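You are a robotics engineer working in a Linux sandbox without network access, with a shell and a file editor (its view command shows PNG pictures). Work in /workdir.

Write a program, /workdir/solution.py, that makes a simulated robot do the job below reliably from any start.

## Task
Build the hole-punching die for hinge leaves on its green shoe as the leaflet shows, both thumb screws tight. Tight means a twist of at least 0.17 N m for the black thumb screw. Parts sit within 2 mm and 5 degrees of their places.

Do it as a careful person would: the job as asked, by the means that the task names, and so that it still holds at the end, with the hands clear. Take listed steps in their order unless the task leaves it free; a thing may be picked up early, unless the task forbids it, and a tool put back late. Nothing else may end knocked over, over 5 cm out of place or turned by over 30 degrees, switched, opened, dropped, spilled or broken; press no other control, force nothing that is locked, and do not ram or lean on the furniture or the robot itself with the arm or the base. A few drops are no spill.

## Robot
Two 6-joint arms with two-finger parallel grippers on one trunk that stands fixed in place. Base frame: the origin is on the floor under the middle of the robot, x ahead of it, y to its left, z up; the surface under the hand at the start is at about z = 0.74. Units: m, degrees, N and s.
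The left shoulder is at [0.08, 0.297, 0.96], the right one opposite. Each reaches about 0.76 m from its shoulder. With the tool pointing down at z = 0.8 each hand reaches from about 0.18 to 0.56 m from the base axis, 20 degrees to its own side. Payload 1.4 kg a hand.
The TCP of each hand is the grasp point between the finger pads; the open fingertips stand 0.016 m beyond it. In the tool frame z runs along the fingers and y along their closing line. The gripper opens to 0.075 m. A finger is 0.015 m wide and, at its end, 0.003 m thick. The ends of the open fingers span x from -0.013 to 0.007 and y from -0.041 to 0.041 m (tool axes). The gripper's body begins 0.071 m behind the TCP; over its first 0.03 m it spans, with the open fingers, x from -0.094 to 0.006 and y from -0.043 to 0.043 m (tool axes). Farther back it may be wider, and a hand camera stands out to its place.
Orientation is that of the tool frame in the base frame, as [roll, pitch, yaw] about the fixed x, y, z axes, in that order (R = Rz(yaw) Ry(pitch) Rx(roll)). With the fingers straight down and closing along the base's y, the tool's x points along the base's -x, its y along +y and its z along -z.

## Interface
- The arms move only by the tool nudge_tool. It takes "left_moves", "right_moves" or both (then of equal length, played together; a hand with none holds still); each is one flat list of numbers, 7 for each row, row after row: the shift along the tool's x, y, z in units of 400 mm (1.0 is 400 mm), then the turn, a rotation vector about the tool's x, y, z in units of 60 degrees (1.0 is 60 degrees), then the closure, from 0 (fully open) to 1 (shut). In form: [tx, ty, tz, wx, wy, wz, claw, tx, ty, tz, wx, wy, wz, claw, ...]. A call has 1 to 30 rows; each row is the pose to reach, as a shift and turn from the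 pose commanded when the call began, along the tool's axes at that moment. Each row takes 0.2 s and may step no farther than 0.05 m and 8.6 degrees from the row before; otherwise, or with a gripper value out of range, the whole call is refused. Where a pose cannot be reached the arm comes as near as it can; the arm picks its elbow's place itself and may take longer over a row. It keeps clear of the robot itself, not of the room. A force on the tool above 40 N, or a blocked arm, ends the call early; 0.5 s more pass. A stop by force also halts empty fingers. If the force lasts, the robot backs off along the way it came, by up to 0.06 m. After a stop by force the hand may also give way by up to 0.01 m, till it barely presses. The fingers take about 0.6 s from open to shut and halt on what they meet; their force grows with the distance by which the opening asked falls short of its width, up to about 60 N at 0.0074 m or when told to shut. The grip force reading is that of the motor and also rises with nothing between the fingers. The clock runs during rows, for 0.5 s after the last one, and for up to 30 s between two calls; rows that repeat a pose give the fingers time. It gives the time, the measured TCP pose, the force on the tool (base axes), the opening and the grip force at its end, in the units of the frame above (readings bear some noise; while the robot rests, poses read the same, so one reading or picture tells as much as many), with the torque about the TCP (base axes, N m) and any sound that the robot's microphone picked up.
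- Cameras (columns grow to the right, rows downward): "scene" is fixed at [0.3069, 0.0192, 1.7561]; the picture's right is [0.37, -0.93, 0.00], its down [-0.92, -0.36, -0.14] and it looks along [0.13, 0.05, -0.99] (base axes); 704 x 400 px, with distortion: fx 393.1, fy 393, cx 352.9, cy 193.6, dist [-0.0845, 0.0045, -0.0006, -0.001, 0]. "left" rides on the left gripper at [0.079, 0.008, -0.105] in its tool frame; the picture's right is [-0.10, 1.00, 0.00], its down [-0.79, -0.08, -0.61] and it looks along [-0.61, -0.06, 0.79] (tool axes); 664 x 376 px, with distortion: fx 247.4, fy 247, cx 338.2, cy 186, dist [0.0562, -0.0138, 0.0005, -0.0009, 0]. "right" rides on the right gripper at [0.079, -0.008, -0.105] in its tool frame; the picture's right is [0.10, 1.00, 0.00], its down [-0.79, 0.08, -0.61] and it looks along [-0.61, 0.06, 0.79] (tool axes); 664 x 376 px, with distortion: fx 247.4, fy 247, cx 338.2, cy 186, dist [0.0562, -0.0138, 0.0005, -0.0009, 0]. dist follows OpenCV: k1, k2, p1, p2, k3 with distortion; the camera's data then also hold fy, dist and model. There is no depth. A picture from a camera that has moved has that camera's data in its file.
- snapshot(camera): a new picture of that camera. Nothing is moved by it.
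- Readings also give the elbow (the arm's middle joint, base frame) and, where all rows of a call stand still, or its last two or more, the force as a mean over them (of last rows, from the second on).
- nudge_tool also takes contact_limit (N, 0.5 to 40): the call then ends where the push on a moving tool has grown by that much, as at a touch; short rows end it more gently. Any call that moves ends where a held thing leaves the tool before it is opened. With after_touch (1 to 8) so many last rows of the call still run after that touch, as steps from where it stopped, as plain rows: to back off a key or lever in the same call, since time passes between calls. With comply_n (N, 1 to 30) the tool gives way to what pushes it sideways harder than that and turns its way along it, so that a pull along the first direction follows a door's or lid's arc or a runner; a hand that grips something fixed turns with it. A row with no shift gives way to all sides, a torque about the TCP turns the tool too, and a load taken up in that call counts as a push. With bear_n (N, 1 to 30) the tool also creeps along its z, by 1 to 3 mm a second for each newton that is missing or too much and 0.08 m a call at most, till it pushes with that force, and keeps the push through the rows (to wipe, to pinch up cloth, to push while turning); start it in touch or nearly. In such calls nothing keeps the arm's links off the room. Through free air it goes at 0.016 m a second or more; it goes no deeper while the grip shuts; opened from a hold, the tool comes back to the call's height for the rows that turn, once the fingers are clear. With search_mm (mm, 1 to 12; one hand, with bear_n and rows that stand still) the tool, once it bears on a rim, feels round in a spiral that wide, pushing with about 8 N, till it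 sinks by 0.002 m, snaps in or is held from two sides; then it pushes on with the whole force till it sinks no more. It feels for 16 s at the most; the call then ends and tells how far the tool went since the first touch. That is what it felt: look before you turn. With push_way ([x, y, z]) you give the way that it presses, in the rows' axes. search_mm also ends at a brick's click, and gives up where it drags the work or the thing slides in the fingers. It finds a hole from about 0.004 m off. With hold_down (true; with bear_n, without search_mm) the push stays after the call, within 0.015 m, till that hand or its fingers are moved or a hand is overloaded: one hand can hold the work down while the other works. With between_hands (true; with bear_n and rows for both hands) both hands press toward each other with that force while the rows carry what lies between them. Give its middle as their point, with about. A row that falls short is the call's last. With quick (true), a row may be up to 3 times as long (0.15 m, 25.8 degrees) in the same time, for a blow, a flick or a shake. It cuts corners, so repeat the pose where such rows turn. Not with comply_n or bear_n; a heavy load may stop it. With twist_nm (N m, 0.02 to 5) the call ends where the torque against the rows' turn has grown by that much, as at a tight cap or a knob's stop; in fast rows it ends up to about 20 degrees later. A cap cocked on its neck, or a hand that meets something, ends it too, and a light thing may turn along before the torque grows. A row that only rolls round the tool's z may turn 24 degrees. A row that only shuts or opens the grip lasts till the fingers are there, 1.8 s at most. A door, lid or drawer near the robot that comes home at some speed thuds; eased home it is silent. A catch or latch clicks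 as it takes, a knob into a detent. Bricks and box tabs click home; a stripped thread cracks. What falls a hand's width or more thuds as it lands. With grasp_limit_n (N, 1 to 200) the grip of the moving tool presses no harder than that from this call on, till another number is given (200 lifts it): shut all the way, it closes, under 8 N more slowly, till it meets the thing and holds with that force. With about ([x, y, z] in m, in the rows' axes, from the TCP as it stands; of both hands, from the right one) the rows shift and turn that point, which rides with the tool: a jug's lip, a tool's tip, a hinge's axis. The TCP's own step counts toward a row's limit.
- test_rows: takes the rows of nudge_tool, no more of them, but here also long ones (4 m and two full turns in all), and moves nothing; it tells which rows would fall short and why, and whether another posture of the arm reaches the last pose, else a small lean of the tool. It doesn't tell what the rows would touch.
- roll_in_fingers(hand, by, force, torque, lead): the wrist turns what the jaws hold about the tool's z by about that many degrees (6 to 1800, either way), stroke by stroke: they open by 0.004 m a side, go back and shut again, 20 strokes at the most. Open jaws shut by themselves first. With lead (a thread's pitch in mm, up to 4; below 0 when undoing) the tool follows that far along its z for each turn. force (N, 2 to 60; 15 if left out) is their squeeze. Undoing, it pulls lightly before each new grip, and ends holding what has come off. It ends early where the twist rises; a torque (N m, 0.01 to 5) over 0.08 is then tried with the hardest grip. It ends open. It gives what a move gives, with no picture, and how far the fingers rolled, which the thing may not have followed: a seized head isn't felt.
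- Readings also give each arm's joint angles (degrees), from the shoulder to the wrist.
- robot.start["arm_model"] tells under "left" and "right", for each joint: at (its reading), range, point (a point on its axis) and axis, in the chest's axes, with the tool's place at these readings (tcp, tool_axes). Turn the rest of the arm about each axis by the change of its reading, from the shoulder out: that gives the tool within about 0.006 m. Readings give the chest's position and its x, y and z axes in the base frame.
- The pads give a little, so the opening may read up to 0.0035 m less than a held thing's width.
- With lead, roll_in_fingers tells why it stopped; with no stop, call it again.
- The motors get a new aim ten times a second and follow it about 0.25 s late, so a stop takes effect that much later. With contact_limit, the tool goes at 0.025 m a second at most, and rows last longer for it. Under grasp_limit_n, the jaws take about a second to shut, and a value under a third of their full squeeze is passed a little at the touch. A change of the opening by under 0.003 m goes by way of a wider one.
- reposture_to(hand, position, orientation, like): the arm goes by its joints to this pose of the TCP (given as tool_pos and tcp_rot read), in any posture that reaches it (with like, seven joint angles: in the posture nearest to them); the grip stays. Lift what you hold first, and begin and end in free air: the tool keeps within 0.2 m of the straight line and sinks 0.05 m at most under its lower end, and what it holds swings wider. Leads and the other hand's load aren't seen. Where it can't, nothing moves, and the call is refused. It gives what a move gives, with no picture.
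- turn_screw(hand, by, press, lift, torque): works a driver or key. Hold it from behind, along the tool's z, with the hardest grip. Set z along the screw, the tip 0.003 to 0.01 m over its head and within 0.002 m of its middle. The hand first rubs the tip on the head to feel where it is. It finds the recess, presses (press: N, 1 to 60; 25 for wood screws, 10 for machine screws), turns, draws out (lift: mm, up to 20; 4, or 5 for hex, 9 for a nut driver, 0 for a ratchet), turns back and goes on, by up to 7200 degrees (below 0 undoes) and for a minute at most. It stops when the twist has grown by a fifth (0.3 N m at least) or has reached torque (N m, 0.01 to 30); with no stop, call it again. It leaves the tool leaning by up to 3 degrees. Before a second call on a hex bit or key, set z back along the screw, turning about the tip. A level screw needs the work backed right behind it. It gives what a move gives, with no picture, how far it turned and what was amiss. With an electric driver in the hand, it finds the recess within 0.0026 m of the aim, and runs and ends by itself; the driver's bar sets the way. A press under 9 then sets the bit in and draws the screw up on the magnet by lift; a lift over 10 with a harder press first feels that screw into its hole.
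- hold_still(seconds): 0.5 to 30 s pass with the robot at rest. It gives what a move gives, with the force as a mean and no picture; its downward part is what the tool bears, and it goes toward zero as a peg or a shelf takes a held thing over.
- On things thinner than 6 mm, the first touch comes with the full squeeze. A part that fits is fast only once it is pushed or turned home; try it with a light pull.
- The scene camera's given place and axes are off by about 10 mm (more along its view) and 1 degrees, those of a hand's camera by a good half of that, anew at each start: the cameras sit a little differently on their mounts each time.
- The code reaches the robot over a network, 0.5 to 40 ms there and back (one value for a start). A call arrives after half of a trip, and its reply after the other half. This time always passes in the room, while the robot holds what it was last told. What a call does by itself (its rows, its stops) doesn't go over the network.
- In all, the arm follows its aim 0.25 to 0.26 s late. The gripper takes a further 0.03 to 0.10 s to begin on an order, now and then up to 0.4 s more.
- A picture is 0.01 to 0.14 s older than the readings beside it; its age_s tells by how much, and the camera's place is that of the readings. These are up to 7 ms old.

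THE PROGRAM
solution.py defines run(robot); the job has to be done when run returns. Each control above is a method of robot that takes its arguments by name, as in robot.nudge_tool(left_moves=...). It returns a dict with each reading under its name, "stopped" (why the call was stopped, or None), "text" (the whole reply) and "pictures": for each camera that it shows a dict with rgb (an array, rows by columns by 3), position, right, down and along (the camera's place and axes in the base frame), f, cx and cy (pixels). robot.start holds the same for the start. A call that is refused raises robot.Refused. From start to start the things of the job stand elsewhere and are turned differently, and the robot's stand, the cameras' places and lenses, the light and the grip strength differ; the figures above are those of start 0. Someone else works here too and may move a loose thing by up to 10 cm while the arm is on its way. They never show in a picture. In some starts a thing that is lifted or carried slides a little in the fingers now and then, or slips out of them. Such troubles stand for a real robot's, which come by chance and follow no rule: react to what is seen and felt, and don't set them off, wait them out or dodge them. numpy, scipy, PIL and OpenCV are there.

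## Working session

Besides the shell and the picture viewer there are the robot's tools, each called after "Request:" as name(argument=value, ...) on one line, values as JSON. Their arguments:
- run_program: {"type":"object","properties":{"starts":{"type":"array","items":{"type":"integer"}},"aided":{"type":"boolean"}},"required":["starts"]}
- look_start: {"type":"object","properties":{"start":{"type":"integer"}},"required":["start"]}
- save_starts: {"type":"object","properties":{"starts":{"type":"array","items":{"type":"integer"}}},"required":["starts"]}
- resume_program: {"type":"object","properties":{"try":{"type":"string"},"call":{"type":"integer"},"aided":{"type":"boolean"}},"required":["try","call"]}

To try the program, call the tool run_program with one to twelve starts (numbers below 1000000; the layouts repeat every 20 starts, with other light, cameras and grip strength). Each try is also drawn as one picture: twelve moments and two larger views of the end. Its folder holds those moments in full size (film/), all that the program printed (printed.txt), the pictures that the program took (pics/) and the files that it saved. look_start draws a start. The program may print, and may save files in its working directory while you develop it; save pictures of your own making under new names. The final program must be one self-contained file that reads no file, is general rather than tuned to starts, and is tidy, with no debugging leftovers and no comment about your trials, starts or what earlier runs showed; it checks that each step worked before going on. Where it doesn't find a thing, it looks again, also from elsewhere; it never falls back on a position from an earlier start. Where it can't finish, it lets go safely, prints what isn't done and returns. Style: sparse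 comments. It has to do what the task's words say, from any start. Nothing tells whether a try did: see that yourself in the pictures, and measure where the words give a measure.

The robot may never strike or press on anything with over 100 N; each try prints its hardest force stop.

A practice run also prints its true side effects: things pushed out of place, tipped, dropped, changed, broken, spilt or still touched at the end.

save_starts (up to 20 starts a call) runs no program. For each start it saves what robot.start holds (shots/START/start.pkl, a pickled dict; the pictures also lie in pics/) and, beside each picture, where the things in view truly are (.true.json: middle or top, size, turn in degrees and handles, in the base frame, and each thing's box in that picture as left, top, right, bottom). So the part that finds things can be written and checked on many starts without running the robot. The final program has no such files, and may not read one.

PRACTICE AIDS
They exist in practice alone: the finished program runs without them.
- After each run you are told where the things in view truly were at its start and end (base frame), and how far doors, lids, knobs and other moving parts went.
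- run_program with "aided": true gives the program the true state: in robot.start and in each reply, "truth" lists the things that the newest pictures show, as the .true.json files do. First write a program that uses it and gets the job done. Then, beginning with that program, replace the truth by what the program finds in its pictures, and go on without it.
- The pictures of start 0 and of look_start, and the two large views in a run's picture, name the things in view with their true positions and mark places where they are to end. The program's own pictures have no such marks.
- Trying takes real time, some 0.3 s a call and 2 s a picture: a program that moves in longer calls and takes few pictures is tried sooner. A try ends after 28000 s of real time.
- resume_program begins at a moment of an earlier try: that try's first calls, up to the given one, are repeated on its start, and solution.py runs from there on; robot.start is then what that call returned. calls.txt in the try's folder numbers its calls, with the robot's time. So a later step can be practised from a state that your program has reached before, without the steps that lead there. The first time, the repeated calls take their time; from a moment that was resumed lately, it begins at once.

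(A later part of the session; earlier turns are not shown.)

```bash
cd /workdir; cat src/c_arm.py
```

```text
# ---------------------------------------------------------------- arms

OFFSET, SAG, PLAY, GAIN, DRIFT, BASE, MOUNT = (slice(6 * i, 6 * i + 6) for i in range(7))
DRIFT_SIGMA = np.array([.05, .05, .07, .1, .1, .1])
STIFFNESS = np.array([80, 80, 80, 10, 10, 10.]) * DEG
HAND_SOLIDS = [Solid(corners((-94, 8), (-48, 48), (-69, -150))), Solid(corners((66, 100), (-26, 26), (-95, -126))),
               Solid(corners((8, 70), (-16, 16), (-103, -121)))]
FULL_OPENING = .075
GRIP = 45
# A joint trails its command by friction, friction under load, an offset and sag under load.
LEAD = np.array([[.42, 0, 0, 0], [.9, .06, -.1, 0], [.7, .04, -.2, 0], [.8, 0, -.1, 0], [.7, 0, 0, 0], [.62, 0, 0, 0]])
LEAD_SIGMA = np.array([[.1, 0, .05, 0], [.3, .04, .2, .04], [.2, .05, .2, .05], [.2, .1, .2, .2], [.15, .1, .1, .2], [.15, .1, .1, .2]])
LEAD_SCATTER = np.array([.06, .25, .2, .15, .15, .15])


class Trouble(Exception):
    pass


class State:
    """What the motors of one arm read."""

    def __init__(self, q, lag, opening, force):
        self.q, self.lag, self.opening, self.force = q, lag, opening, force


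class Arm:
    def __init__(self, robot, world, name):
        self.robot, self.world, self.name = robot, world, name
        self.side = 1 if name == 'left' else -1
        self.errors = np.zeros(42)
        self.errors[SAG] = [.05, .03, .03, .4, .4, .3]
        self.errors[PLAY] = [.14, .04, .02, .04, .1, .08]
        sigma = np.r_[[1, 1, 1.3, 1.8, 1.5, 1.5], [.02, .06, .15, .3, .3, .2], [.03, .03, .03, .04, .04, .04],
                      [.006] * 6, DRIFT_SIGMA, [.003] * 3, [.003] * 3, [.004] * 3, [.007] * 3]
        self.slot = world.add_states(np.diag(sigma ** 2))
        world.arms.append(self)
        along = unit(np.array([-.6094, -.0597 * self.side, .7906]))
        down = unit(cross(along, np.array([-.0975 * self.side, .9952, 0])))
        self.mount = np.array([.079, .0076 * self.side, -.1045]), np.c_[cross(down, along), down, along]
        self.lead = LEAD.copy()
        self.lead_covariance = [np.diag(sigma ** 2) for sigma in LEAD_SIGMA]
        self.trim = np.zeros(3)
        self.adrift = True
        self.held = None
        self.claw = 0.
        self.state = None
        self.read(robot.start)
        self.command = self.state.q.copy()

    # What is known about the pose

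    def read(self, reply, force=np.zeros(3), via=None):
        q = np.delete(reply[self.name + '_joint angles'], 2)
        p, R, points, axes = forward(self.side, q)
        read_R = Rotation.from_euler('xyz', reply[self.name + '_tcp_rot'], degrees=True).as_matrix()
        weight = 1 / np.array([1e-4] * 3 + [1e-3] * 3)
        J = jacobian(p, points, axes) * weight[:, None]
        miss = np.r_[reply[self.name + '_tool_pos'] - p, rotvec(read_R @ R.T)] * weight
        q = q + np.linalg.solve(J.T @ J + np.eye(6) / .04 ** 2, J.T @ miss)
        lag = np.zeros(6) if self.state is None else self.lag_at(q, via)
        if self.state is not None:
            self.wander(q - self.state.q)
        self.state = State(q, lag, reply[self.name + '_grip_width'], force + self.weight())
        self.twist = reply[self.name + '_torque'][2]
        self.felt = np.array(reply.get(self.name + '_mean force', reply[self.name + '_wrist_force']))  # DEV

    def weight(self):
        return -9.8 * UP * (self.held.shape.mass if self.held else 0)

    def lag_at(self, q, via):
        """Where each joint stands in its backlash, from -1 to 1, once it has gone to q, last turning back at via."""
        lag, before = self.state.lag, self.state.q
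        for after in (q,) if via is None else (via, q):
            lag, before = np.clip(lag + (after - before) / np.maximum(self.errors[PLAY], .03), -1, 1), after
        return lag

    def wander(self, step):
        """Lets the part of the joint errors that follows no rule change with the way gone."""
        if abs(step).max() < .01:
            return
        kept = np.exp(-norm(step) / 25 - .02)
        k = slice(self.slot.start + DRIFT.start, self.slot.start + DRIFT.stop)
        P = self.world.P
        P[k] *= kept
        P[:, k] *= kept
        P[k, k] += np.diag(DRIFT_SIGMA ** 2 * (1 - kept ** 2))
        self.errors[DRIFT] *= kept

    def correct(self, change):
        self.errors += change[self.slot]

    def error_terms(self, state):
        p, R, points, axes = forward(self.side, state.q)
        torque = gravity_torque(R, points, axes) + (cross(p - points, state.force) * axes).sum(1)
        return np.array([np.ones(6), torque, -state.lag, state.q - [0, 60, 80, 20, 90, 0], np.ones(6)])

    def joint_errors(self, terms):
        return (self.errors[:DRIFT.stop].reshape(5, 6) * terms).sum(0)

    def base(self):
        R = rot(self.errors[BASE][3:])
        return self.errors[BASE][:3] + self.shoulder - R @ self.shoulder, R

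    @property
    def shoulder(self):
        return np.array([.06, .3 * self.side, .96])

    def tool(self, state=None):
        """True pose of the tool, and its twist for a change of the filter's state."""
        state = state or self.state
        if not hasattr(state, 'terms'):
            state.terms = self.error_terms(state)
        p, R, points, axes = forward(self.side, state.q + self.joint_errors(state.terms))
        A = np.zeros((6, len(self.world.P)))
        own = A[:, self.slot]
        own[:, :DRIFT.stop] = np.tile(jacobian(p, points, axes), 5) * state.terms.ravel()
        own[:, BASE] = lever(p - self.shoulder)
        shift, turn = self.base()
        return turn @ p + shift, turn @ R, A

    def camera_in_tool(self):
        return self.mount[0] + self.errors[MOUNT][:3], rot(self.errors[MOUNT][3:]) @ self.mount[1]

    def camera(self, state=None):
        p, R, A = self.tool(state)
        cp, cR = self.camera_in_tool()
        A = lever(R @ cp) @ A
        A[:, self.slot][:, MOUNT] = twice(R)
        return p + R @ cp, R @ cR, A

    def solids(self, state=None, whole=True):
        state = state or self.state
        p, R, _ = self.tool(state)
        fingers = [(solid, p + R[:, 1] * sign * state.opening / 2, R) for sign in (1, -1) for solid in FINGER_SOLIDS[sign]]
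        return fingers + [(solid, p, R) for solid in HAND_SOLIDS if whole]

    def angles(self, p, R):
        """Roughly the readings for a pose or for a stack of poses; nan where it is out of reach."""
        shift, turn = self.base()
        return inverse(self.side, (p - shift) @ turn, turn.T @ R) - self.errors[OFFSET]

    def joints_for(self, p, R, before=None):
        """The readings at which the tool truly has this pose."""
        rough, before = self.angles(p, R), before or self.state
        if np.isnan(rough).any():
            raise Trouble('a pose is out of reach')
        free = rough + self.errors[OFFSET] - self.joint_errors(self.error_terms(State(rough, before.lag, 0, self.weight())))
        lag = np.where(abs(free - before.q) > .03, np.sign(free - before.q), before.lag)
        return State(free + self.errors[PLAY] * (lag - before.lag), lag, before.opening, self.weight())

    def look(self):
        return View(self.robot.snapshot(camera=self.name)['pictures'][self.name], self)

    def calibrate_mount(self, views):
        """Finds how the camera sits on the hand from the fingers' outline in the mean of some pictures."""
        view = views[-1]
        mean = View({'rgb': np.mean([v.rgb for v in views], 0).astype(np.uint8), 'f': view.focal[0], 'fy': view.focal[1],
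                     'cx': view.centre[0], 'cy': view.centre[1], 'dist': view.dist}, self)
        mean.state = view.state
        lines = []
        for sign in (1, -1):
            V = (FINGER_OUTLINE + [0, view.state.opening / MM / 2, 0]) * [1, sign, 1]
            lines += [segment(V[i], V[i + 1], 2.5) for i in (0, 1, 2, 4, 5, 6)]
        lines = np.vstack(lines) * MM
        for _ in range(3):
            mean.locate()
            outline = Outline(mean, None, self.tool(view.state), lines, np.zeros(len(lines), bool))
            outline.prepare()
            change, learnt = self.world.align([outline])
            self.world.correct(change)
        self.world.P -= (learnt + learnt.T) / 2

    # Motion

    def moves(self, rows):
        p0, R0 = forward(self.side, self.command)[:2]
        poses = [forward(self.side, q)[:2] for q in rows]
        return {self.name + '_moves': [float(x) for p, R in poses
                                       for x in (*(R0.T @ (p - p0) / .4), *(rotvec(R0.T @ R) / DEG / 60), self.claw)]}

    def send(self, commands, force=np.zeros(3), via=None, **options):
        """Plays joint commands as rows, cut into steps that the tool accepts."""
        rows, before = [], self.command
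        last = forward(self.side, before)[:2]
        for q in commands:
            p, R = forward(self.side, q)[:2]
            count = int(max(norm(p - last[0]) / .045, norm(rotvec(last[1].T @ R)) / DEG / 7.8)) + 1
            rows += [before + (q - before) * (k + 1) / count for k in range(count)]
            before, last = q, (p, R)
        for i in range(0, len(rows), 30):
            reply = self.robot.nudge_tool(**self.moves(rows[i:i + 30]), **options)
            self.command = rows[i:i + 30][-1]
            self.read(reply, force, via if i + 30 >= len(rows) else None)
            if reply['stopped'] or 'out of reach' in reply['text']:
                self.command, self.adrift = self.rest(self.state.q), True
                raise Trouble(reply['stopped'] or 'the arm fell short')
        return reply

    def reposture(self, q):
        """Goes to joint readings by an absolute order, after which the commanded pose is known again."""
        p, R = forward(self.side, q)[:2]
        orientation = Rotation.from_matrix(R).as_euler('xyz', degrees=True)
        self.read(self.robot.reposture_to(hand=self.name, position=p.tolist(), orientation=orientation.tolist(),
                                          like=np.insert(q, 2, 0).tolist()))
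        self.command, self.adrift = q, False

    def allows(self, path):
        """Whether the robot's own body leaves room for these joint readings."""
        try:
            return "robot's body" not in self.robot.test_rows(**self.moves(path))['text']
        except self.robot.Refused:
            return True

    def give(self, q, force):
        """By how much the joints yield to a force on the tool."""
        p, _, points, axes = forward(self.side, q)
        return (cross(p - points, force) * axes).sum(1) / STIFFNESS

    def lead_terms(self, q, way):
        _, R, points, axes = forward(self.side, q)
        torque = gravity_torque(R, points, axes)
        return np.c_[way, way * abs(torque), np.ones(6), torque]

    def rest(self, q, way=np.zeros(6)):
        """The command under which the joints come to q, going this way against their friction."""
        return q + (self.lead_terms(q, way) * self.lead).sum(1) - self.give(q, self.weight())

    def learn_lead(self, command, stretch):
        q, way = self.state.q, np.sign(stretch)
        terms, miss = self.lead_terms(q, way), command - self.rest(q, way)
        for j in np.flatnonzero((abs(stretch) > 1) & (abs(miss) < 1.5)):
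            spread = self.lead_covariance[j] @ terms[j]
            gain = spread / (terms[j] @ spread + LEAD_SCATTER[j] ** 2)
            self.lead[j] += gain * miss[j]
            self.lead_covariance[j] -= np.outer(gain, spread)

    def learn_trim(self, miss):
        """Takes in by how much (shift and yaw) a landing fell short of its aim."""
        most = np.array([2.5 * MM, 2.5 * MM, 1.2 * DEG])
        self.trim = np.clip(self.trim + .4 * np.clip(miss, -most, most), -1.5 * most, 1.5 * most)

    def leading(self, path, push=0.):
        """Commands that take the joints through a path while the tool pushes down, and each joint's last stretch."""
        commands, stretch, before = [], np.zeros(6), self.state.q
        for q in path:
            step = (q - before) * (abs(q - before) > .03)
            stretch, before = step + stretch * (step * stretch >= 0), before + step
            commands.append(self.rest(q, np.sign(stretch)) - self.give(q, push * UP))
        return commands, stretch

    def turning_point(self, path, stretch):
        return np.where(abs(stretch) > .5, path[-1] - stretch, self.state.q)

    def follow(self, path, hold=3, trim=0.):
        """Goes through joint readings and eases the motors there. Returns by how much the joints fell short."""
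        commands, stretch = self.leading(path)
        commands = [c + trim for c in commands]
        self.send(commands + commands[-1:] * hold + [self.rest(path[-1])], via=self.turning_point(path, stretch))
        if hold >= 2:
            self.learn_lead(commands[-1], stretch)
        return path[-1] - self.state.q

    def line(self, *legs, state=None):
        """Joint readings along straight legs, each given by the true pose at its end and the length of its steps."""
        state = state or self.state
        p0, R0, _ = self.tool(state)
        path = []
        for p, R, step in legs:
            w = rotvec(R0.T @ R)
            count = int(max(norm(p - p0) / step, norm(w) / DEG / 6)) + 1
            for t in (np.arange(count) + 1) / count:
                state = self.joints_for(p0 + (p - p0) * t, R0 @ rot(w * t), state)
                path.append(state.q)
            p0, R0 = p, R
        return path

    def approach(self, p, R):
        """Joint readings that come down on a pose, each joint from the same side every time, so that its friction repeats."""
        tip, _, points, axes = forward(self.side, self.joints_for(p, R).q)
        J = jacobian(tip, points, axes)[:3]
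        step = np.array([.9, 2, 2, 0, 0, 1.8])
        step[3:5] = np.linalg.lstsq(J[:2, 3:5], -J[:2] @ step, rcond=.2)[0]
        step[3:5] = np.copysign(abs(step[3:5]).clip(1, 6), step[3:5])
        q = self.joints_for(p, R, State(self.joints_for(p, R).q - step, -np.sign(step), 0, self.weight())).q
        descent = [np.clip(q - step * t, JOINT_LOW, JOINT_HIGH) for t in (1, 1, *np.linspace(1, 0, 7))]
        return self.line((p + 12 * MM * UP, R, .012)) + descent

    def bear(self, path, push=0.):
        """Goes through joint readings toward something, and stays against it."""
        commands, stretch = self.leading(path, push)
        self.send(commands + commands[-1:] * 2, push * UP, self.turning_point(path, stretch))

    def press(self, more):
        """Pushes down harder by so many N."""
        change = -self.give(self.state.q, more * UP)
        self.send([self.command + change * t for t in (.35, .7, 1, 1, 1)], self.state.force - self.weight() + more * UP)

    def ease(self):
        self.send([(self.command + self.rest(self.state.q)) / 2] + [self.rest(self.state.q)] * 2)

    def spans(self, body):
        return -4 * MM < self.state.opening - body.shape.width < (2 if body.shape.round else 18) * MM

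    def set_opening(self, opening):
        self.claw = float(np.clip(1 - opening / FULL_OPENING, 0, 1))

    def grip(self, opening, force=GRIP):
        self.set_opening(opening)
        self.send([self.command] * 2, grasp_limit_n=force)
```

```bash
cd /workdir; cat src/d_find.py
```

```text
# ---------------------------------------------------------------- finding things

# The two colour differences of each kind, and how far they stray.
COLOURS = {'shoe': (-33, 6, 12), 'rack': (8, 19, 12), 'tray': (8, 19, 12), 'leaflet': (-4, 0, 12), 'bush': (13, 50, 20),
           'spring': (62, 32, 25), 'top plate': (-30, -52, 20), 'die plate': (-7, -8, 8), 'punch plate': (-4, 0, 9),
           'screw': (-6, -7, 9), 'punch': (-4, 0, 15), 'dowel': (0, 6, 20), 'pillar': (0, 6, 20)}
FIXTURES = {'shoe': SHOE_TOP, 'rack': .763, 'tray': .758, 'leaflet': TABLE}
SPOTS = {'shoe': corners((-25, 25), (-60, 60), (0,)), 'rack': corners((-40, 25), (-60, 50), (0,)),
         'tray': corners((-100, 0, 100), (-85, 85), (-12,)), 'leaflet': corners((5,), (-30, 0, 30), (9.4,))}
RACK_DEPTH = .015
TABLE_EDGE = .17
SURE, LIKELY = .46, .3


def holes_for(shape):
    """Where the foot of a part stands in each hole of the rack that takes it."""
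    return [np.array([x * MM, y * MM, -RACK_DEPTH]) for x, y, r in RACK_HOLES if 0 < r * MM - shape.shaft < 1.1 * MM and shape.height > .03]


def colour_match(kind, pixels):
    red, yellow, spread = COLOURS[kind]
    bright = pixels[..., 0] > 490 if kind == 'leaflet' else 1
    return bright * np.exp(-((pixels[..., 1] - red) ** 2 + (pixels[..., 2] - yellow) ** 2) / (2 * spread ** 2))


def colour_spots(kind):
    shape = SHAPES[kind]
    if kind in SPOTS:
        return SPOTS[kind] * MM
    if shape.round:
        return np.outer([.3, .55, .8], UP) * shape.height
    return corners((-.3, .3), (-.35, 0, .35), (1,)) * [shape.width, shape.length, shape.height]


class Search:
    """Looks for things in several views at once, leaving out what the known things explain."""

    def __init__(self, world, views, middle=(.5, 0), half=(.32, .6)):
        self.world, self.views = world, views
        self.middle, self.half = np.array(middle[:2]), np.array(half)
        self.leads = []
        self.refresh()

    def refresh(self):
        self.fields, self.masks = {}, {}
        placed = self.world.lying()
        self.relief = Relief([b for b in placed if not b.shape.round])
        for view in self.views:
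            mask = view.inside(np.indices(view.size[::-1], np.int16)[::-1].transpose(1, 2, 0)).astype(np.uint8)
            known = [(s, *b.pose()[:2]) for b in placed if b.kind not in FIXTURES for s in b.shape.solids]
            for solid, p, R in view.fingers + known:
                C = (solid.points @ R.T + p - view.p) @ view.R
                if C[:, 2].min() > .01:
                    hull = cv2.convexHull(view.pixel(C).round().astype(np.int32))
                    cv2.fillConvexPoly(mask, hull, 0)
                    cv2.polylines(mask, [hull], True, 0, 3)
            for body in placed:
                if body.kind in FIXTURES:
                    lines = body.shape.lines
                    ends = (lines[:, None, :3] + lines[:, None, 3:] * [[-.5], [.5]]) @ body.R.T + body.p
                    ends = ends[((ends - view.p) @ view.R[:, 2] > .03).all(1)]
                    cv2.polylines(mask, list(view.project(ends).round().astype(np.int32)), False, 0, 2)
            self.masks[view] = Field(mask[..., None].astype(np.float32), 1)

    def field(self, view, blur):
        if (view, blur) not in self.fields:
            mask = self.masks[view].values()
            edges = cv2.GaussianBlur(view.edge_field(.6).values() * mask, (0, 0), blur) * (blur ** 2 + 1) ** .5
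            self.fields[view, blur] = Field(np.dstack([edges, mask]), 2.54)
        return self.fields[view, blur]

    def worth(self, view, P, size):
        """How much a view tells about things of this size at P."""
        C = (P - view.p) @ view.R
        distance = norm(C, axis=-1)
        near = (abs(view.pixel(C) - view.centre) < view.size / 2 + (250 * size / distance)[..., None]).all(-1)
        return np.minimum((.25 + size) / distance, 1.3) ** 2 * (near & (C[..., 2] > .03) & (distance < .56 + size))

    def colour(self, kind, P, R):
        spots = P[:, None] + colour_spots(kind) @ R.transpose(0, 2, 1)
        total, weight = np.zeros(len(P)), np.full(len(P), .1)
        for view in self.views:
            w = self.worth(view, P, SHAPES[kind].reach)
            k = np.flatnonzero(w)
            uv = view.project(spots[k])
            seen = self.masks[view].at(uv)[..., 0] * w[k, None]
            total[k] += (seen * colour_match(kind, view.image.at(uv))).mean(1)
            weight[k] += seen.mean(1)
        return total / weight

    def edges(self, kind, P, R, blur):
        """How well the views bear out the outline at each of these poses."""
        shape = SHAPES[kind]
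        total, weight = np.zeros(len(P)), np.full(len(P), min(.7, .15 * len(self.views)))
        floor = np.minimum(self.relief.height(P), P[:, 2] + RACK_DEPTH + 3 * MM) if shape.round else None
        for view in self.views:
            w = self.worth(view, P, shape.reach)
            k = np.flatnonzero(w)
            if not len(k):
                continue
            lines, shown, spin = shape.sketch(apply(R[k].transpose(0, 2, 1), view.p - P[k]))
            to_camera = (view.R.T @ R[k] @ yawed(spin / DEG)).transpose(0, 2, 1).astype(np.float32)
            C = lines[..., :3] @ to_camera + ((P[k] - view.p) @ view.R).astype(np.float32)[:, None]
            step = lines[..., 3:] @ to_camera
            if shape.round:
                shown = lines[..., 2] * R[k, 2, 2, None] > (floor[k] - P[k, 2] - 2 * MM)[:, None] - 9 * (R[k, 2, 2, None] < .95)
            tx, ty = (step[..., i] - C[..., i] / np.maximum(C[..., 2], .01) * step[..., 2] for i in (0, 1))
            length = np.hypot(tx, ty) + 1e-9
            field = self.field(view, blur).at(view.pixel(C))
            seen = field[..., 2] * shown * (C[..., 2] > .02) * length
            scale = w[k] / ((length * shown).sum(1) + 1e-9)
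            total[k] += scale * (seen * (field[..., 0] * (ty * ty - tx * tx) - field[..., 1] * 2 * tx * ty) / length ** 2).sum(1)
            weight[k] += scale * seen.sum(1)
        return total / weight

    def score(self, kind, P, R, blur):
        """Edges and colour together. A lying part does not count where its edges run on to both sides."""
        edges, shape = self.edges(kind, P, R, blur), SHAPES[kind]
        if shape.round and (abs(R[:, 2, 2]) < .5).any():
            ahead = R[..., 2] * [1, 1, 0] * shape.height * (abs(R[:, 2, 2, None]) < .5)
            beyond = np.minimum(self.edges(kind, P + ahead, R, blur), self.edges(kind, P - ahead, R, blur))
            edges -= np.maximum(beyond, 0) * ahead.any(1)
        return edges * (.4 + .6 * np.minimum(1.5 * self.colour(kind, P, R), 1))

    def grid(self, step):
        x, y = (np.arange(m - h, m + h, step) for m, h in zip(self.middle, self.half))
        x = x[x > TABLE_EDGE]
        P = np.stack(np.broadcast_arrays(x[:, None], y, 0), -1).reshape(-1, 3)
        P[:, 2] = self.relief.height(P)
        return P

    def cluttered(self, step, count, heights):
        """The places on the table and the flat things over which most unexplained edges show."""
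        P = self.grid(step)
        for leaflet in self.world.all('leaflet'):
            P = P[leaflet.shape.solids[0].distance((P - leaflet.p) @ leaflet.R) > 4 * MM]
        total, weight = np.zeros(len(P)), np.full(len(P), .2)
        for view in self.views:
            mask = self.masks[view].values()[..., 0]
            clutter = cv2.GaussianBlur(norm(view.edge_field(.6).values(), axis=2) * mask, (0, 0), 4)
            w = self.worth(view, P, .02)
            k = np.flatnonzero(w)
            found = Field(np.dstack([np.sqrt(clutter), mask]), 1).at(view.project(P[k, None] + np.outer(heights, UP)))
            total[k] += w[k] * found.prod(2).mean(1)
            weight[k] += w[k] * found[..., 1].mean(1)
        return P[np.argsort(-total / weight)[:count]]

    def climb(self, kind, P, R, shift, turn, blurs):
        """Improves poses by trial, shifting them and turning them about their middles. Returns them as finds, best first."""
        random, centre, count = self.world.random, SHAPES[kind].centre, 40
        for i, blur in enumerate(blurs):
            noise = random.normal(size=(len(P), count, 6)) * .7 ** i * (random.random((len(P), count, 6)) < .6)
            noise[:, 0] = 0
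            turns = Rotation.from_rotvec((noise[..., 3:] * turn * DEG).reshape(-1, 3)).as_matrix()
            Rs = R.repeat(count, 0) @ turns
            Ps = ((P + R @ centre)[:, None] + noise[..., :3] * shift * MM).reshape(-1, 3) - Rs @ centre
            scores = self.edges(kind, Ps, Rs, blur).reshape(-1, count)
            best = scores.argmax(1) + count * np.arange(len(P))
            P, R = Ps[best], Rs[best]
        return sorted(zip(self.score(kind, P, R, 1), [kind] * len(P), P, R), key=lambda found: -found[0])

    def best(self, kind, P, R, shift, turn, blurs, count, likeness=.2):
        """The few best poses, after improving those that stand out among the given ones."""
        if len(P):
            colour = self.colour(kind, P, R)
            P, R = P[colour > likeness], R[colour > likeness]
        if not len(P):
            return []
        scores = np.concatenate([self.score(kind, P[i:i + 1000], R[i:i + 1000], blurs[0]) for i in range(0, len(P), 1000)])
        middles, chosen = P + R @ SHAPES[kind].centre, []
        while len(chosen) < count and scores.max() > .03:
            chosen.append(scores.argmax())
            scores[norm(middles - middles[chosen[-1]], axis=1) < .014] = 0
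        return self.climb(kind, P[chosen], R[chosen], shift, turn, blurs) if chosen else []

    def fixture(self, kind, yaws):
        P, R = self.grid(10 * MM) * [1, 1, 0] + FIXTURES[kind] * UP, yawed(np.mean(yaws))
        P = P[self.relief.height(P[:, None] + colour_spots(kind) @ R.T).max(1) < TABLE + MM]
        P = P[self.colour(kind, P, np.tile(R, (len(P), 1, 1))) > (.3 if len(yaws) > 1 else 0)]
        P, R = P.repeat(len(yaws), 0), np.tile(yawed(yaws), (len(P), 1, 1))
        return self.best(kind, P, R, [5, 8, 0], [0, 0, 2], (4, 4, 4, 2, 2, 2, 1, 1), 8, .05)

    def resting(self, kind, places, turns):
        """Poses with each of the turns and the middle over each of the places."""
        return (places[:, None] + SHAPES[kind].resting(turns)).reshape(-1, 3), np.tile(turns, (len(places), 1, 1))

    def plate(self, kind, everywhere):
        places = self.grid(8 * MM)
        places[:, 2] = self.relief.height(places, .04)
        places = places[places[:, 2] < .8]
        if not everywhere:
            places = places[abs(places[:, 2] - FIXTURES['tray']) < 2 * MM]
        places = places[self.colour(kind, *self.resting(kind, places, EYE[None])) > .1]
        turns = yawed(np.arange(0, 180, 7.5) if everywhere else np.arange(-15, 16, 5))
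        free = everywhere * np.array([4, 7])
        return self.best(kind, *self.resting(kind, places, turns), [4, 4, 4 * everywhere], [*free, 3],
                         (4, 4, 4, 2, 2, 2, 2, 1, 1, 1), 8)

    def standing(self, kind, places):
        return self.best(kind, *self.resting(kind, places, EYE[None]), [1.5, 1.5, .5], [3, 3, 0], (2, 2, 1, 1, 1), 12)

    def in_rack(self, kind):
        P = np.array([rack.point(*hole) for rack in self.world.all('rack') for hole in holes_for(SHAPES[kind])])
        P = P[(abs(P[:, :2] - self.middle) < self.half).all(1)]
        return self.best(kind, P, np.tile(EYE, (len(P), 1, 1)), [.7, .7, 0], [2, 2, 0], (2, 1, 1), 9)

    def fallen(self, kind, places):
        headings = np.arange(0, 180 if SHAPES[kind].even else 360, 15)
        P, R = SHAPES[kind].laid(self.relief, places.repeat(len(headings), 0), np.tile(headings, len(places)))
        level = abs(R[:, 2, 2]) < .5
        return self.best(kind, P[level], R[level], [2.5, 2.5, 0], [7, 0, 0], (3, 3, 2, 2, 2, 1, 1, 1), 12)

    def on_its_head(self, kind, places):
        return self.best(kind, *self.resting(kind, places, turned(1, [180])), [2.5, 2.5, 0], 0, (2, 2, 1, 1, 1), 6)

    def rethink(self, kind, p, R):
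        """The best of the poses that are easily taken for one another: a plate rolled, a lying part slid or reversed."""
        shape, blurs = SHAPES[kind], (2, 2, 2, 1, 1, 1)
        if not shape.round:
            turns = R @ turned(1, np.arange(-28, 29, 7))
            return self.climb(kind, p + (R - turns) @ shape.centre, turns, 2, [1.5, 4, 1], blurs)[0][2:]
        if abs(R[2, 2]) > .7:
            return p, R
        middles = p + R @ shape.centre + np.outer(np.tile(np.arange(-12, 13, 3), 2) * MM, R[:, 2])
        poses = shape.laid(self.relief, middles, bearing(R[:, 2]) + np.repeat([0, 180], 9))
        return self.climb(kind, *poses, [1, 1, 0], [3, 0, 0], blurs[2:])[0][2:]

    def adopt(self, found, wanted, least, sure):
        """Takes the surest finds into the world while their kind is wanted. Less sure ones are noted as leads."""
        tried = []
        for score, kind, p, R in found:
            if score > least and self.is_free(kind, p, R):
                p, R = self.rethink(kind, p, R)
                tried.append((self.world.trial(kind, p, R, self.views) - .04 * self.world.doubted(kind, p), kind, p, R))
        for value, kind, p, R in sorted(tried, key=lambda find: -find[0]):
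            if value > LIKELY and kind in wanted and self.is_free(kind, p, R):
                dev('print', '  tried', kind, p + R @ SHAPES[kind].centre, lean(R[:, 2]), value)  # DEV
                if value > sure:
                    self.world.suppose(kind, p, R)
                    wanted.remove(kind)
                    self.refresh()
                else:
                    self.leads.append((value, kind, p + R @ SHAPES[kind].centre))

    def is_free(self, kind, p, R):
        middle = p + R @ SHAPES[kind].centre
        return all(solid.distance((middle - b.pose()[0]) @ b.pose()[1]) > 4 * MM
                   for b in self.world.bodies if b.kind not in FIXTURES for solid in b.shape.solids)

    def parts(self, wanted, sure):
        """Finds what it can of the wanted kinds, and strikes those from the list."""
        for everywhere in (False, True):
            for kind in [k for k in wanted if not SHAPES[k].round and (everywhere or k != 'top plate')]:
                self.adopt(self.plate(kind, everywhere)[:3], wanted, .35, sure)
        self.adopt([f for k in sorted({'pillar', 'dowel'} & set(wanted)) for f in self.in_rack(k)], wanted, .05, sure - .05)
        for bar in (sure + .07, sure):
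            kinds = sorted({k for k in wanted if SHAPES[k].round})
            places = self.cluttered(3 * MM, 9000, (.008, .018, .036))
            found = [f for k in kinds for f in self.standing(k, places)[:wanted.count(k) + 4]]
            if bar == sure:
                places = self.cluttered(5 * MM, 800, (.006,))
                found += [f for k in kinds for f in self.fallen(k, places)[:5]]
                found += [f for k in kinds if not SHAPES[k].even for f in self.on_its_head(k, places)[:2]]
            self.adopt(found, wanted, .12, bar)
```

```bash
cd /workdir; cat src/e_plan.py
```

```text
# ---------------------------------------------------------------- planning

def finger_points():
    """Points on the back of one finger, in its own frame."""
    points = []
    for z in (16, 12, 7, 1, -6, -14, -23, -33, -45, -58, -71):
        back, thick = np.interp(z, (-71, -10.5, 16), (-84, -30, -7)), np.interp(z, (-71, -10.5, 16), (33, 7.8, 2.8))
        points += [(x, thick, z) for x in np.linspace(back, 6, int((6 - back) / 9) + 2)] + [(back, 0, z), (6, 0, z)]
    return np.array(points) * MM


FINGER_POINTS = finger_points()
HAND_POINTS = MM * np.vstack([corners(np.linspace(-94, 8, 8), np.linspace(-45, 45, 7), (-70,)),
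                              corners((-94, 8), np.linspace(-48, 48, 7), (-88, -106, -125, -150)),
                              corners((-60, -26), (-48, 48), (-100, -150)), corners((20, 35, 50), (-14, 14), (-103,)),
                              corners((66, 83, 100), (-24, -8, 8, 24), (-95, -126)),
                              corners((-85, -44, 0, 35), (-35, 0, 35), (-175, -215))])
ARM_SPHERES = np.array([(0, 0, 0), (-10, 0, -45), (0, 0, -90), (-70, 0, -90), (85, 0, -115), (0, 0, -166), (-44, 0, -166)]) * MM
ARM_RADII = np.array([20, 40, 50, 50, 30, 45, 40, 40, 40, 40, 40]) * MM
ARM_GAP = .04
NO_WAY = 1e3


def both_fingers(opening):
    """Points on the fingers at one opening, or at each of several."""
    points = FINGER_POINTS + np.multiply.outer(opening, EYE[1] / 2)[..., None, :]
    return np.concatenate([points, points * [1, -1, 1]], -2)


def placed(points, p, R):
    return points.astype(np.float32) @ R.swapaxes(-1, -2).astype(np.float32) + p[..., None, :].astype(np.float32)


def depth_in(relief, X, margin):
    """How far each set of points must rise to clear the things by this margin."""
    return (relief.height(X, margin) - X[..., 2]).max(-1)


def spheres(side, q, p, R):
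    """Centres of spheres that cover hand, wrist and forearm."""
    hand = placed(ARM_SPHERES, p, R)
    out = yawed(-side * q[..., 0])[..., 0]
    upper, last = (np.sin(a * DEG)[..., None] * out + np.cos(a * DEG)[..., None] * UP for a in (q[..., 1], q[..., 1:4].sum(-1)))
    elbow, wrist = np.array([.06, .3 * side, .96]) + .02 * out + .264 * upper, hand[..., -1, :] - .074 * last
    return np.concatenate([hand] + [(wrist + (elbow - wrist) * t)[..., None, :] for t in (0, .25, .5, .75)], -2)


def spheres_along(arm, path):
    poses = [forward(arm.side, q)[:2] for q in path]
    return spheres(arm.side, np.array(path), np.array([p for p, _ in poses]), np.array([R for _, R in poses]))


def gap_between(many, others):
    """For each pose of one arm, the least gap to any of the poses of the other."""
    radii = np.tile(ARM_RADII, len(others))
    return (norm(many[:, :, None] - others.reshape(-1, 3), axis=-1) - ARM_RADII[:, None] - radii).min((1, 2))


def trunk_room(centres):
    """Roughly how far wrist and camera stay from the trunk."""
    wrist, camera = centres[..., 6, :], centres[..., 4, :]
    return np.minimum(np.hypot(wrist[..., 0] - .12, np.maximum(wrist[..., 2] - .97, 0) * .6) - .125,
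                      np.hypot(camera[..., 0] - .09, np.maximum(.88 - camera[..., 2], 0)) - .06)


def posture_cost(arm, p, R, lift, least_room=4):
    """How awkward tool poses are for an arm, which must also rise by lift."""
    q = arm.angles(p, R)
    room = np.minimum(joint_room(q), joint_room(arm.angles(p + lift * UP, R)))
    q = np.nan_to_num(q)
    trunk = trunk_room(spheres(arm.side, q, p, R))
    tilt = lean(-R[..., 2])
    cost = (tilt / 35) ** 2 * (1 + (R[..., 2, 0] > 0)) + (q[..., 5] / 90) ** 2 + (np.maximum(16 - room, 0) / 6) ** 2
    cost += (np.maximum(58 - q[..., 2], 0) / 14) ** 2
    cost += np.maximum(.015 - trunk, 0) * 100 + np.maximum(-arm.side * p[..., 1], 0) * 5
    return np.where((room > least_room) & (trunk > -.03), cost, NO_WAY)


def pad_cover(points, p, R):
    """For each tool pose, how many of the points lie between the pads."""
    x, _, z = np.moveaxis((points - p[:, None]).astype(np.float32) @ R.astype(np.float32) / MM, -1, 0)
    inset = np.minimum(np.minimum(6 - x, 16 - z), (x + 7 + .87 * (16 - z)) * .75)
    return (np.clip(inset / 2 + .5, 0, 1) * (z > -12)).sum(1)


class Grasps:
    """Ways to hold a part: tool poses in its frame, each of which may be spun about its z."""

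    def __init__(self, p, R, cost, spins, given=False):
        self.p, self.R, self.cost, self.spins, self.given = p, R, cost, yawed(spins), given

    @classmethod
    def of_round(cls, shape):
        tilt, depth, tip = (a.ravel() for a in np.meshgrid(np.arange(-135, 136, 7.5), (-6, -4, -2, 0, 2, 5, 8, 12), range(3)))
        R = tool_axes(0, tilt)
        p = np.outer(shape.height - depth * MM, UP) - apply(R, np.array([(-1, 0, 8), (-4.5, 0, 13.5), (3.5, 0, 13.5)])[tip] * MM)
        widest = shape.pieces[(shape.pieces[:, ::2] == shape.radius).all(1)][0]
        contact = pad_cover(np.outer(np.arange(widest[1], widest[3], .5 * MM), UP), p, R) / 2
        good = contact > 4.2
        return cls(p[good], R[good], (12 / contact[good]) ** 2, np.arange(0, 360, 10))

    @classmethod
    def of_plate(cls, shape):
        """Across the width; askew or rolled ones serve to fetch a plate from the edge of the reach."""
        tilt, rise, roll, askew = (a.ravel() for a in np.meshgrid(np.arange(-45, 53, 7.5), (-1, 2, 4, 6), (-12, -6, 0, 6, 12),
                                                                  (-28, -14, 0, 14, 28)))
        R = turned(1, roll) @ tool_axes(90 + askew, tilt)
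        p = (np.outer(rise, UP) - apply(R, np.c_[6.5 * np.sign(tilt) - .5, 0 * tilt, 0 * tilt + 16])) * MM
        contact = np.min([pad_cover(corners((x,), np.arange(-50, 50, 2) * MM, np.arange(1, shape.height / MM, 2) * MM), p, R)
                          for x in (-shape.width / 2, shape.width / 2)], 0) / 4
        good, along = contact > 3, np.array([-45, -30, -18, -8, 0, 8, 18, 30, 45])
        cost = (12 / contact[good]) ** 2 + abs(roll[good]) / 2 + abs(askew[good]) / 3
        p = p[good] + np.outer(along, EYE[1])[:, None] * MM
        return cls(np.vstack(p), np.tile(R[good], (len(along), 1, 1)), np.hstack(cost + (along[:, None] / 9) ** 2), [0, 180])

    @classmethod
    def in_hand(cls, body):
        return cls((-body.p @ body.R)[None], body.R.T[None], np.zeros(1), np.arange(0, 360, 5 if body.shape.round else 180), True)

    def at(self, p, R):
        """Tool poses for every grasp and spin."""
        turn = (R @ self.spins)[None]
        return p + apply(turn, self.p[:, None]), turn @ self.R[:, None]


class Station:
    """A pose at which a part is taken or left, with the cost of each way of holding it there."""

    def __init__(self, body, p, R, lift, taking, guided=False):
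        self.world, self.shape, self.p, self.R = body.world, body.shape, p, R
        self.lift, self.taking, self.guided = lift, taking, guided
        others = self.world.lying(but=body)
        middle = p + R @ body.shape.centre
        self.near = Relief(others, middle, (.13, .17), MM)
        self.far = Relief(others, middle, (.3, .3), 3 * MM)
        for solid in body.shape.solids:
            self.far.add(solid, p, R)
        self.gaps = (7 * MM, 3 * MM) if taking else (4 * MM, 2 * MM)

    def slant(self, R):
        """The angle between the fingers' closing line and the width of a plate."""
        return np.arccos(abs(R[..., 1] @ self.R[:, 0]).clip(.5, 1)) * (not self.shape.round)

    def crowding(self, p, R):
        """The cost of nearness to other things, and the opening that the fingers should have."""
        X = placed(HAND_POINTS, p, R)
        room = -depth_in(self.far, X, 6 * MM)
        cost = np.where(room > 2 * MM, np.maximum(.015 - room, 0) * 150 + (depth_in(self.far, X, 15 * MM) > 0), NO_WAY)
        width = self.shape.width / np.cos(self.slant(R)) + .022 * np.tan(self.slant(R))
        best, openings = np.full(len(p), NO_WAY), width + 2 * self.gaps[0]
        for gap, extra in zip(self.gaps, (0, 1.5)):
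            k = np.flatnonzero((cost < NO_WAY) & (best > extra))
            X = placed(both_fingers(width[k] + 2 * gap), p[k], R[k])
            room = -depth_in(self.near, X, MM)
            own = np.where(room > .4 * MM, extra + np.maximum(2 * MM - room, 0) * 500, NO_WAY)
            own += sum(weight * (depth_in(self.near, X, margin * MM) > 0) for margin, weight in ((2, 2), (4, 1), (8, .4)))
            openings[k] = np.where(own < best[k], width[k] + 2 * gap, openings[k])
            best[k] = np.minimum(best[k], own)
        return cost + best, openings

    def opening(self, p, R):
        return self.crowding(p[None], R[None])[1][0]

    def costs(self, grasps, wanted=True):
        """Cost by arm, grasp and spin. More is put up with for a grasp that is already made."""
        p, R = grasps.at(self.p + UP * (3 * MM if grasps.given else 0 if self.taking else MM), self.R)
        total = np.full((2, *p.shape[:2]), NO_WAY)
        fit = abs(R[..., 2, 1]) < .3 if self.shape.round else self.slant(R) < (5 if self.guided else 90) * DEG
        usable = fit & np.reshape(wanted, (-1, 1)) & (R[..., 2, 2] < -.35) & (p[..., 2] > TABLE)
        p, R = p[usable], R[usable]
        posture = np.array([posture_cost(arm, p, R, self.lift, 1 if grasps.given else 4) for arm in self.world.arms])
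        reached = np.flatnonzero(posture.min(0) < NO_WAY)
        for k in np.array_split(reached, len(reached) // 1000 + 1):
            posture[:, k] += self.crowding(p[k], R[k])[0] + (R[k, 2, 1] / .15) ** 2 * self.shape.round
        total[:, usable] = np.minimum(posture, NO_WAY)
        return total


def outer_points(arm):
    opening = max(arm.state.opening, (1 - arm.claw) * FULL_OPENING)
    points = [HAND_POINTS, both_fingers(opening)]
    if arm.held:
        shape = arm.held.shape
        points.append(np.vstack([shape.points, shape.lines[:, :3]]) @ arm.held.R.T + arm.held.p)
    return np.vstack(points)


def raised(arm, relief, p, R):
    """The lowest point above p, within reach, from which the hand and its load are free to move."""
    rise = depth_in(relief, placed(outer_points(arm), p, R), 15 * MM) + 12 * MM
    rises = np.linspace(np.clip(rise, 0, .2), 0, 12)
    reached = joint_room(arm.angles(p + np.outer(rises, UP), np.tile(R, (12, 1, 1)))) > 2
    return p + UP * rises[reached.argmax()] * reached.any()


def between(corners_of_path, step=5.):
    path = []
    for a, b in zip(corners_of_path, corners_of_path[1:]):
        count = int(abs(b - a).max() / step) + 1
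        path += [a + (b - a) * (k + 1) / count for k in range(count)]
    return path


def crossing(arm, relief, start, goal):
    """Joint readings that lead over the things from one raised pose to another."""
    points, best = outer_points(arm), None
    lower = min(start[0][2], goal[0][2])
    for rise in (0, .025, .05, .08, .12, .17):
        for back in (0, .7) if rise else (0,):
            ends = []
            for p, R in (start, goal):
                up = max(lower + rise - p[2], 0)
                ends += [(p, R), (p + up * (UP - back * unit((p - arm.shoulder) * [1, 1, 0])), R)]
            if min(joint_room(arm.angles(*pose)) for pose in ends[1::2]) < 2 and rise:
                continue
            turns = [arm.joints_for(*ends[k]).q for k in (0, 1, 3, 2)]
            samples = between(turns, 1.5)
            p, R = (np.array(x) for x in zip(*(arm.tool(State(q, arm.state.lag, 0, arm.weight()))[:2] for q in samples)))
            depth = depth_in(relief, placed(points, p, R), 12 * MM) + 9 * MM
            trunk = trunk_room(spheres(arm.side, np.array(samples), p, R))
            cost = np.maximum(depth, 0).sum() * 10 + np.maximum(min(trunk[0], trunk[-1], 0) - trunk, 0).sum()
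            if best is None or cost < best[0]:
                best = cost, between(turns[:2]) + between(turns[1:3], 6.5) + between(turns[2:]), depth.max()
            if cost == 0:
                return best[1]
    if best[2] > 8 * MM:
        raise Trouble('there is no free way')
    return best[1]


def in_sight(world, eye, targets, hands, ignore=()):
    """The share of the target points that nothing hides."""
    seen = np.ones(len(targets), bool)
    solids = [(solid, *b.pose()[:2]) for b in world.bodies if b not in ignore for solid in b.shape.solids]
    for solid, p, R in solids + hands:
        seen &= ~solid.hides((eye - p) @ R, (targets - p) @ R, -.3 * MM)
    return seen.mean()


def vantages(arm, relief, target, best_elevation, best_distance):
    """Tool poses from which the arm's camera sees a point past its fingers, with their costs."""
    heading, elevation, distance, aside, above = (a.ravel() for a in np.meshgrid(
        np.arange(-120, 121, 15), (25, 35, 45, 55, 70), (.15, .19, .24, .3, .36), (-35, 0, 35), (14, 27)))
    R = tool_axes(heading + aside, 52.4 + above - elevation)
    eyes = target - distance[:, None] * (yawed(heading) @ turned(1, elevation))[..., 0]
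    p = eyes - R @ arm.mount[0]
    cost = posture_cost(arm, p, R, 0) * .3 + abs(distance - best_distance) * 20 + abs(aside) / 100
    cost += ((elevation - best_elevation) / 25) ** 2
    C = apply((R @ arm.mount[1]).swapaxes(1, 2), target - eyes)
    k = np.flatnonzero((cost < 100) & (abs(C[:, 1] / C[:, 2]) < .6))
    k = k[depth_in(relief, placed(outer_points(arm), p[k], R[k]), 24 * MM) < -.02]
    centres = spheres(arm.side, arm.angles(p[k], R[k]), p[k], R[k])
    free = trunk_room(centres) > .01
    return p[k][free], R[k][free], eyes[k][free], cost[k][free], centres[free]
```

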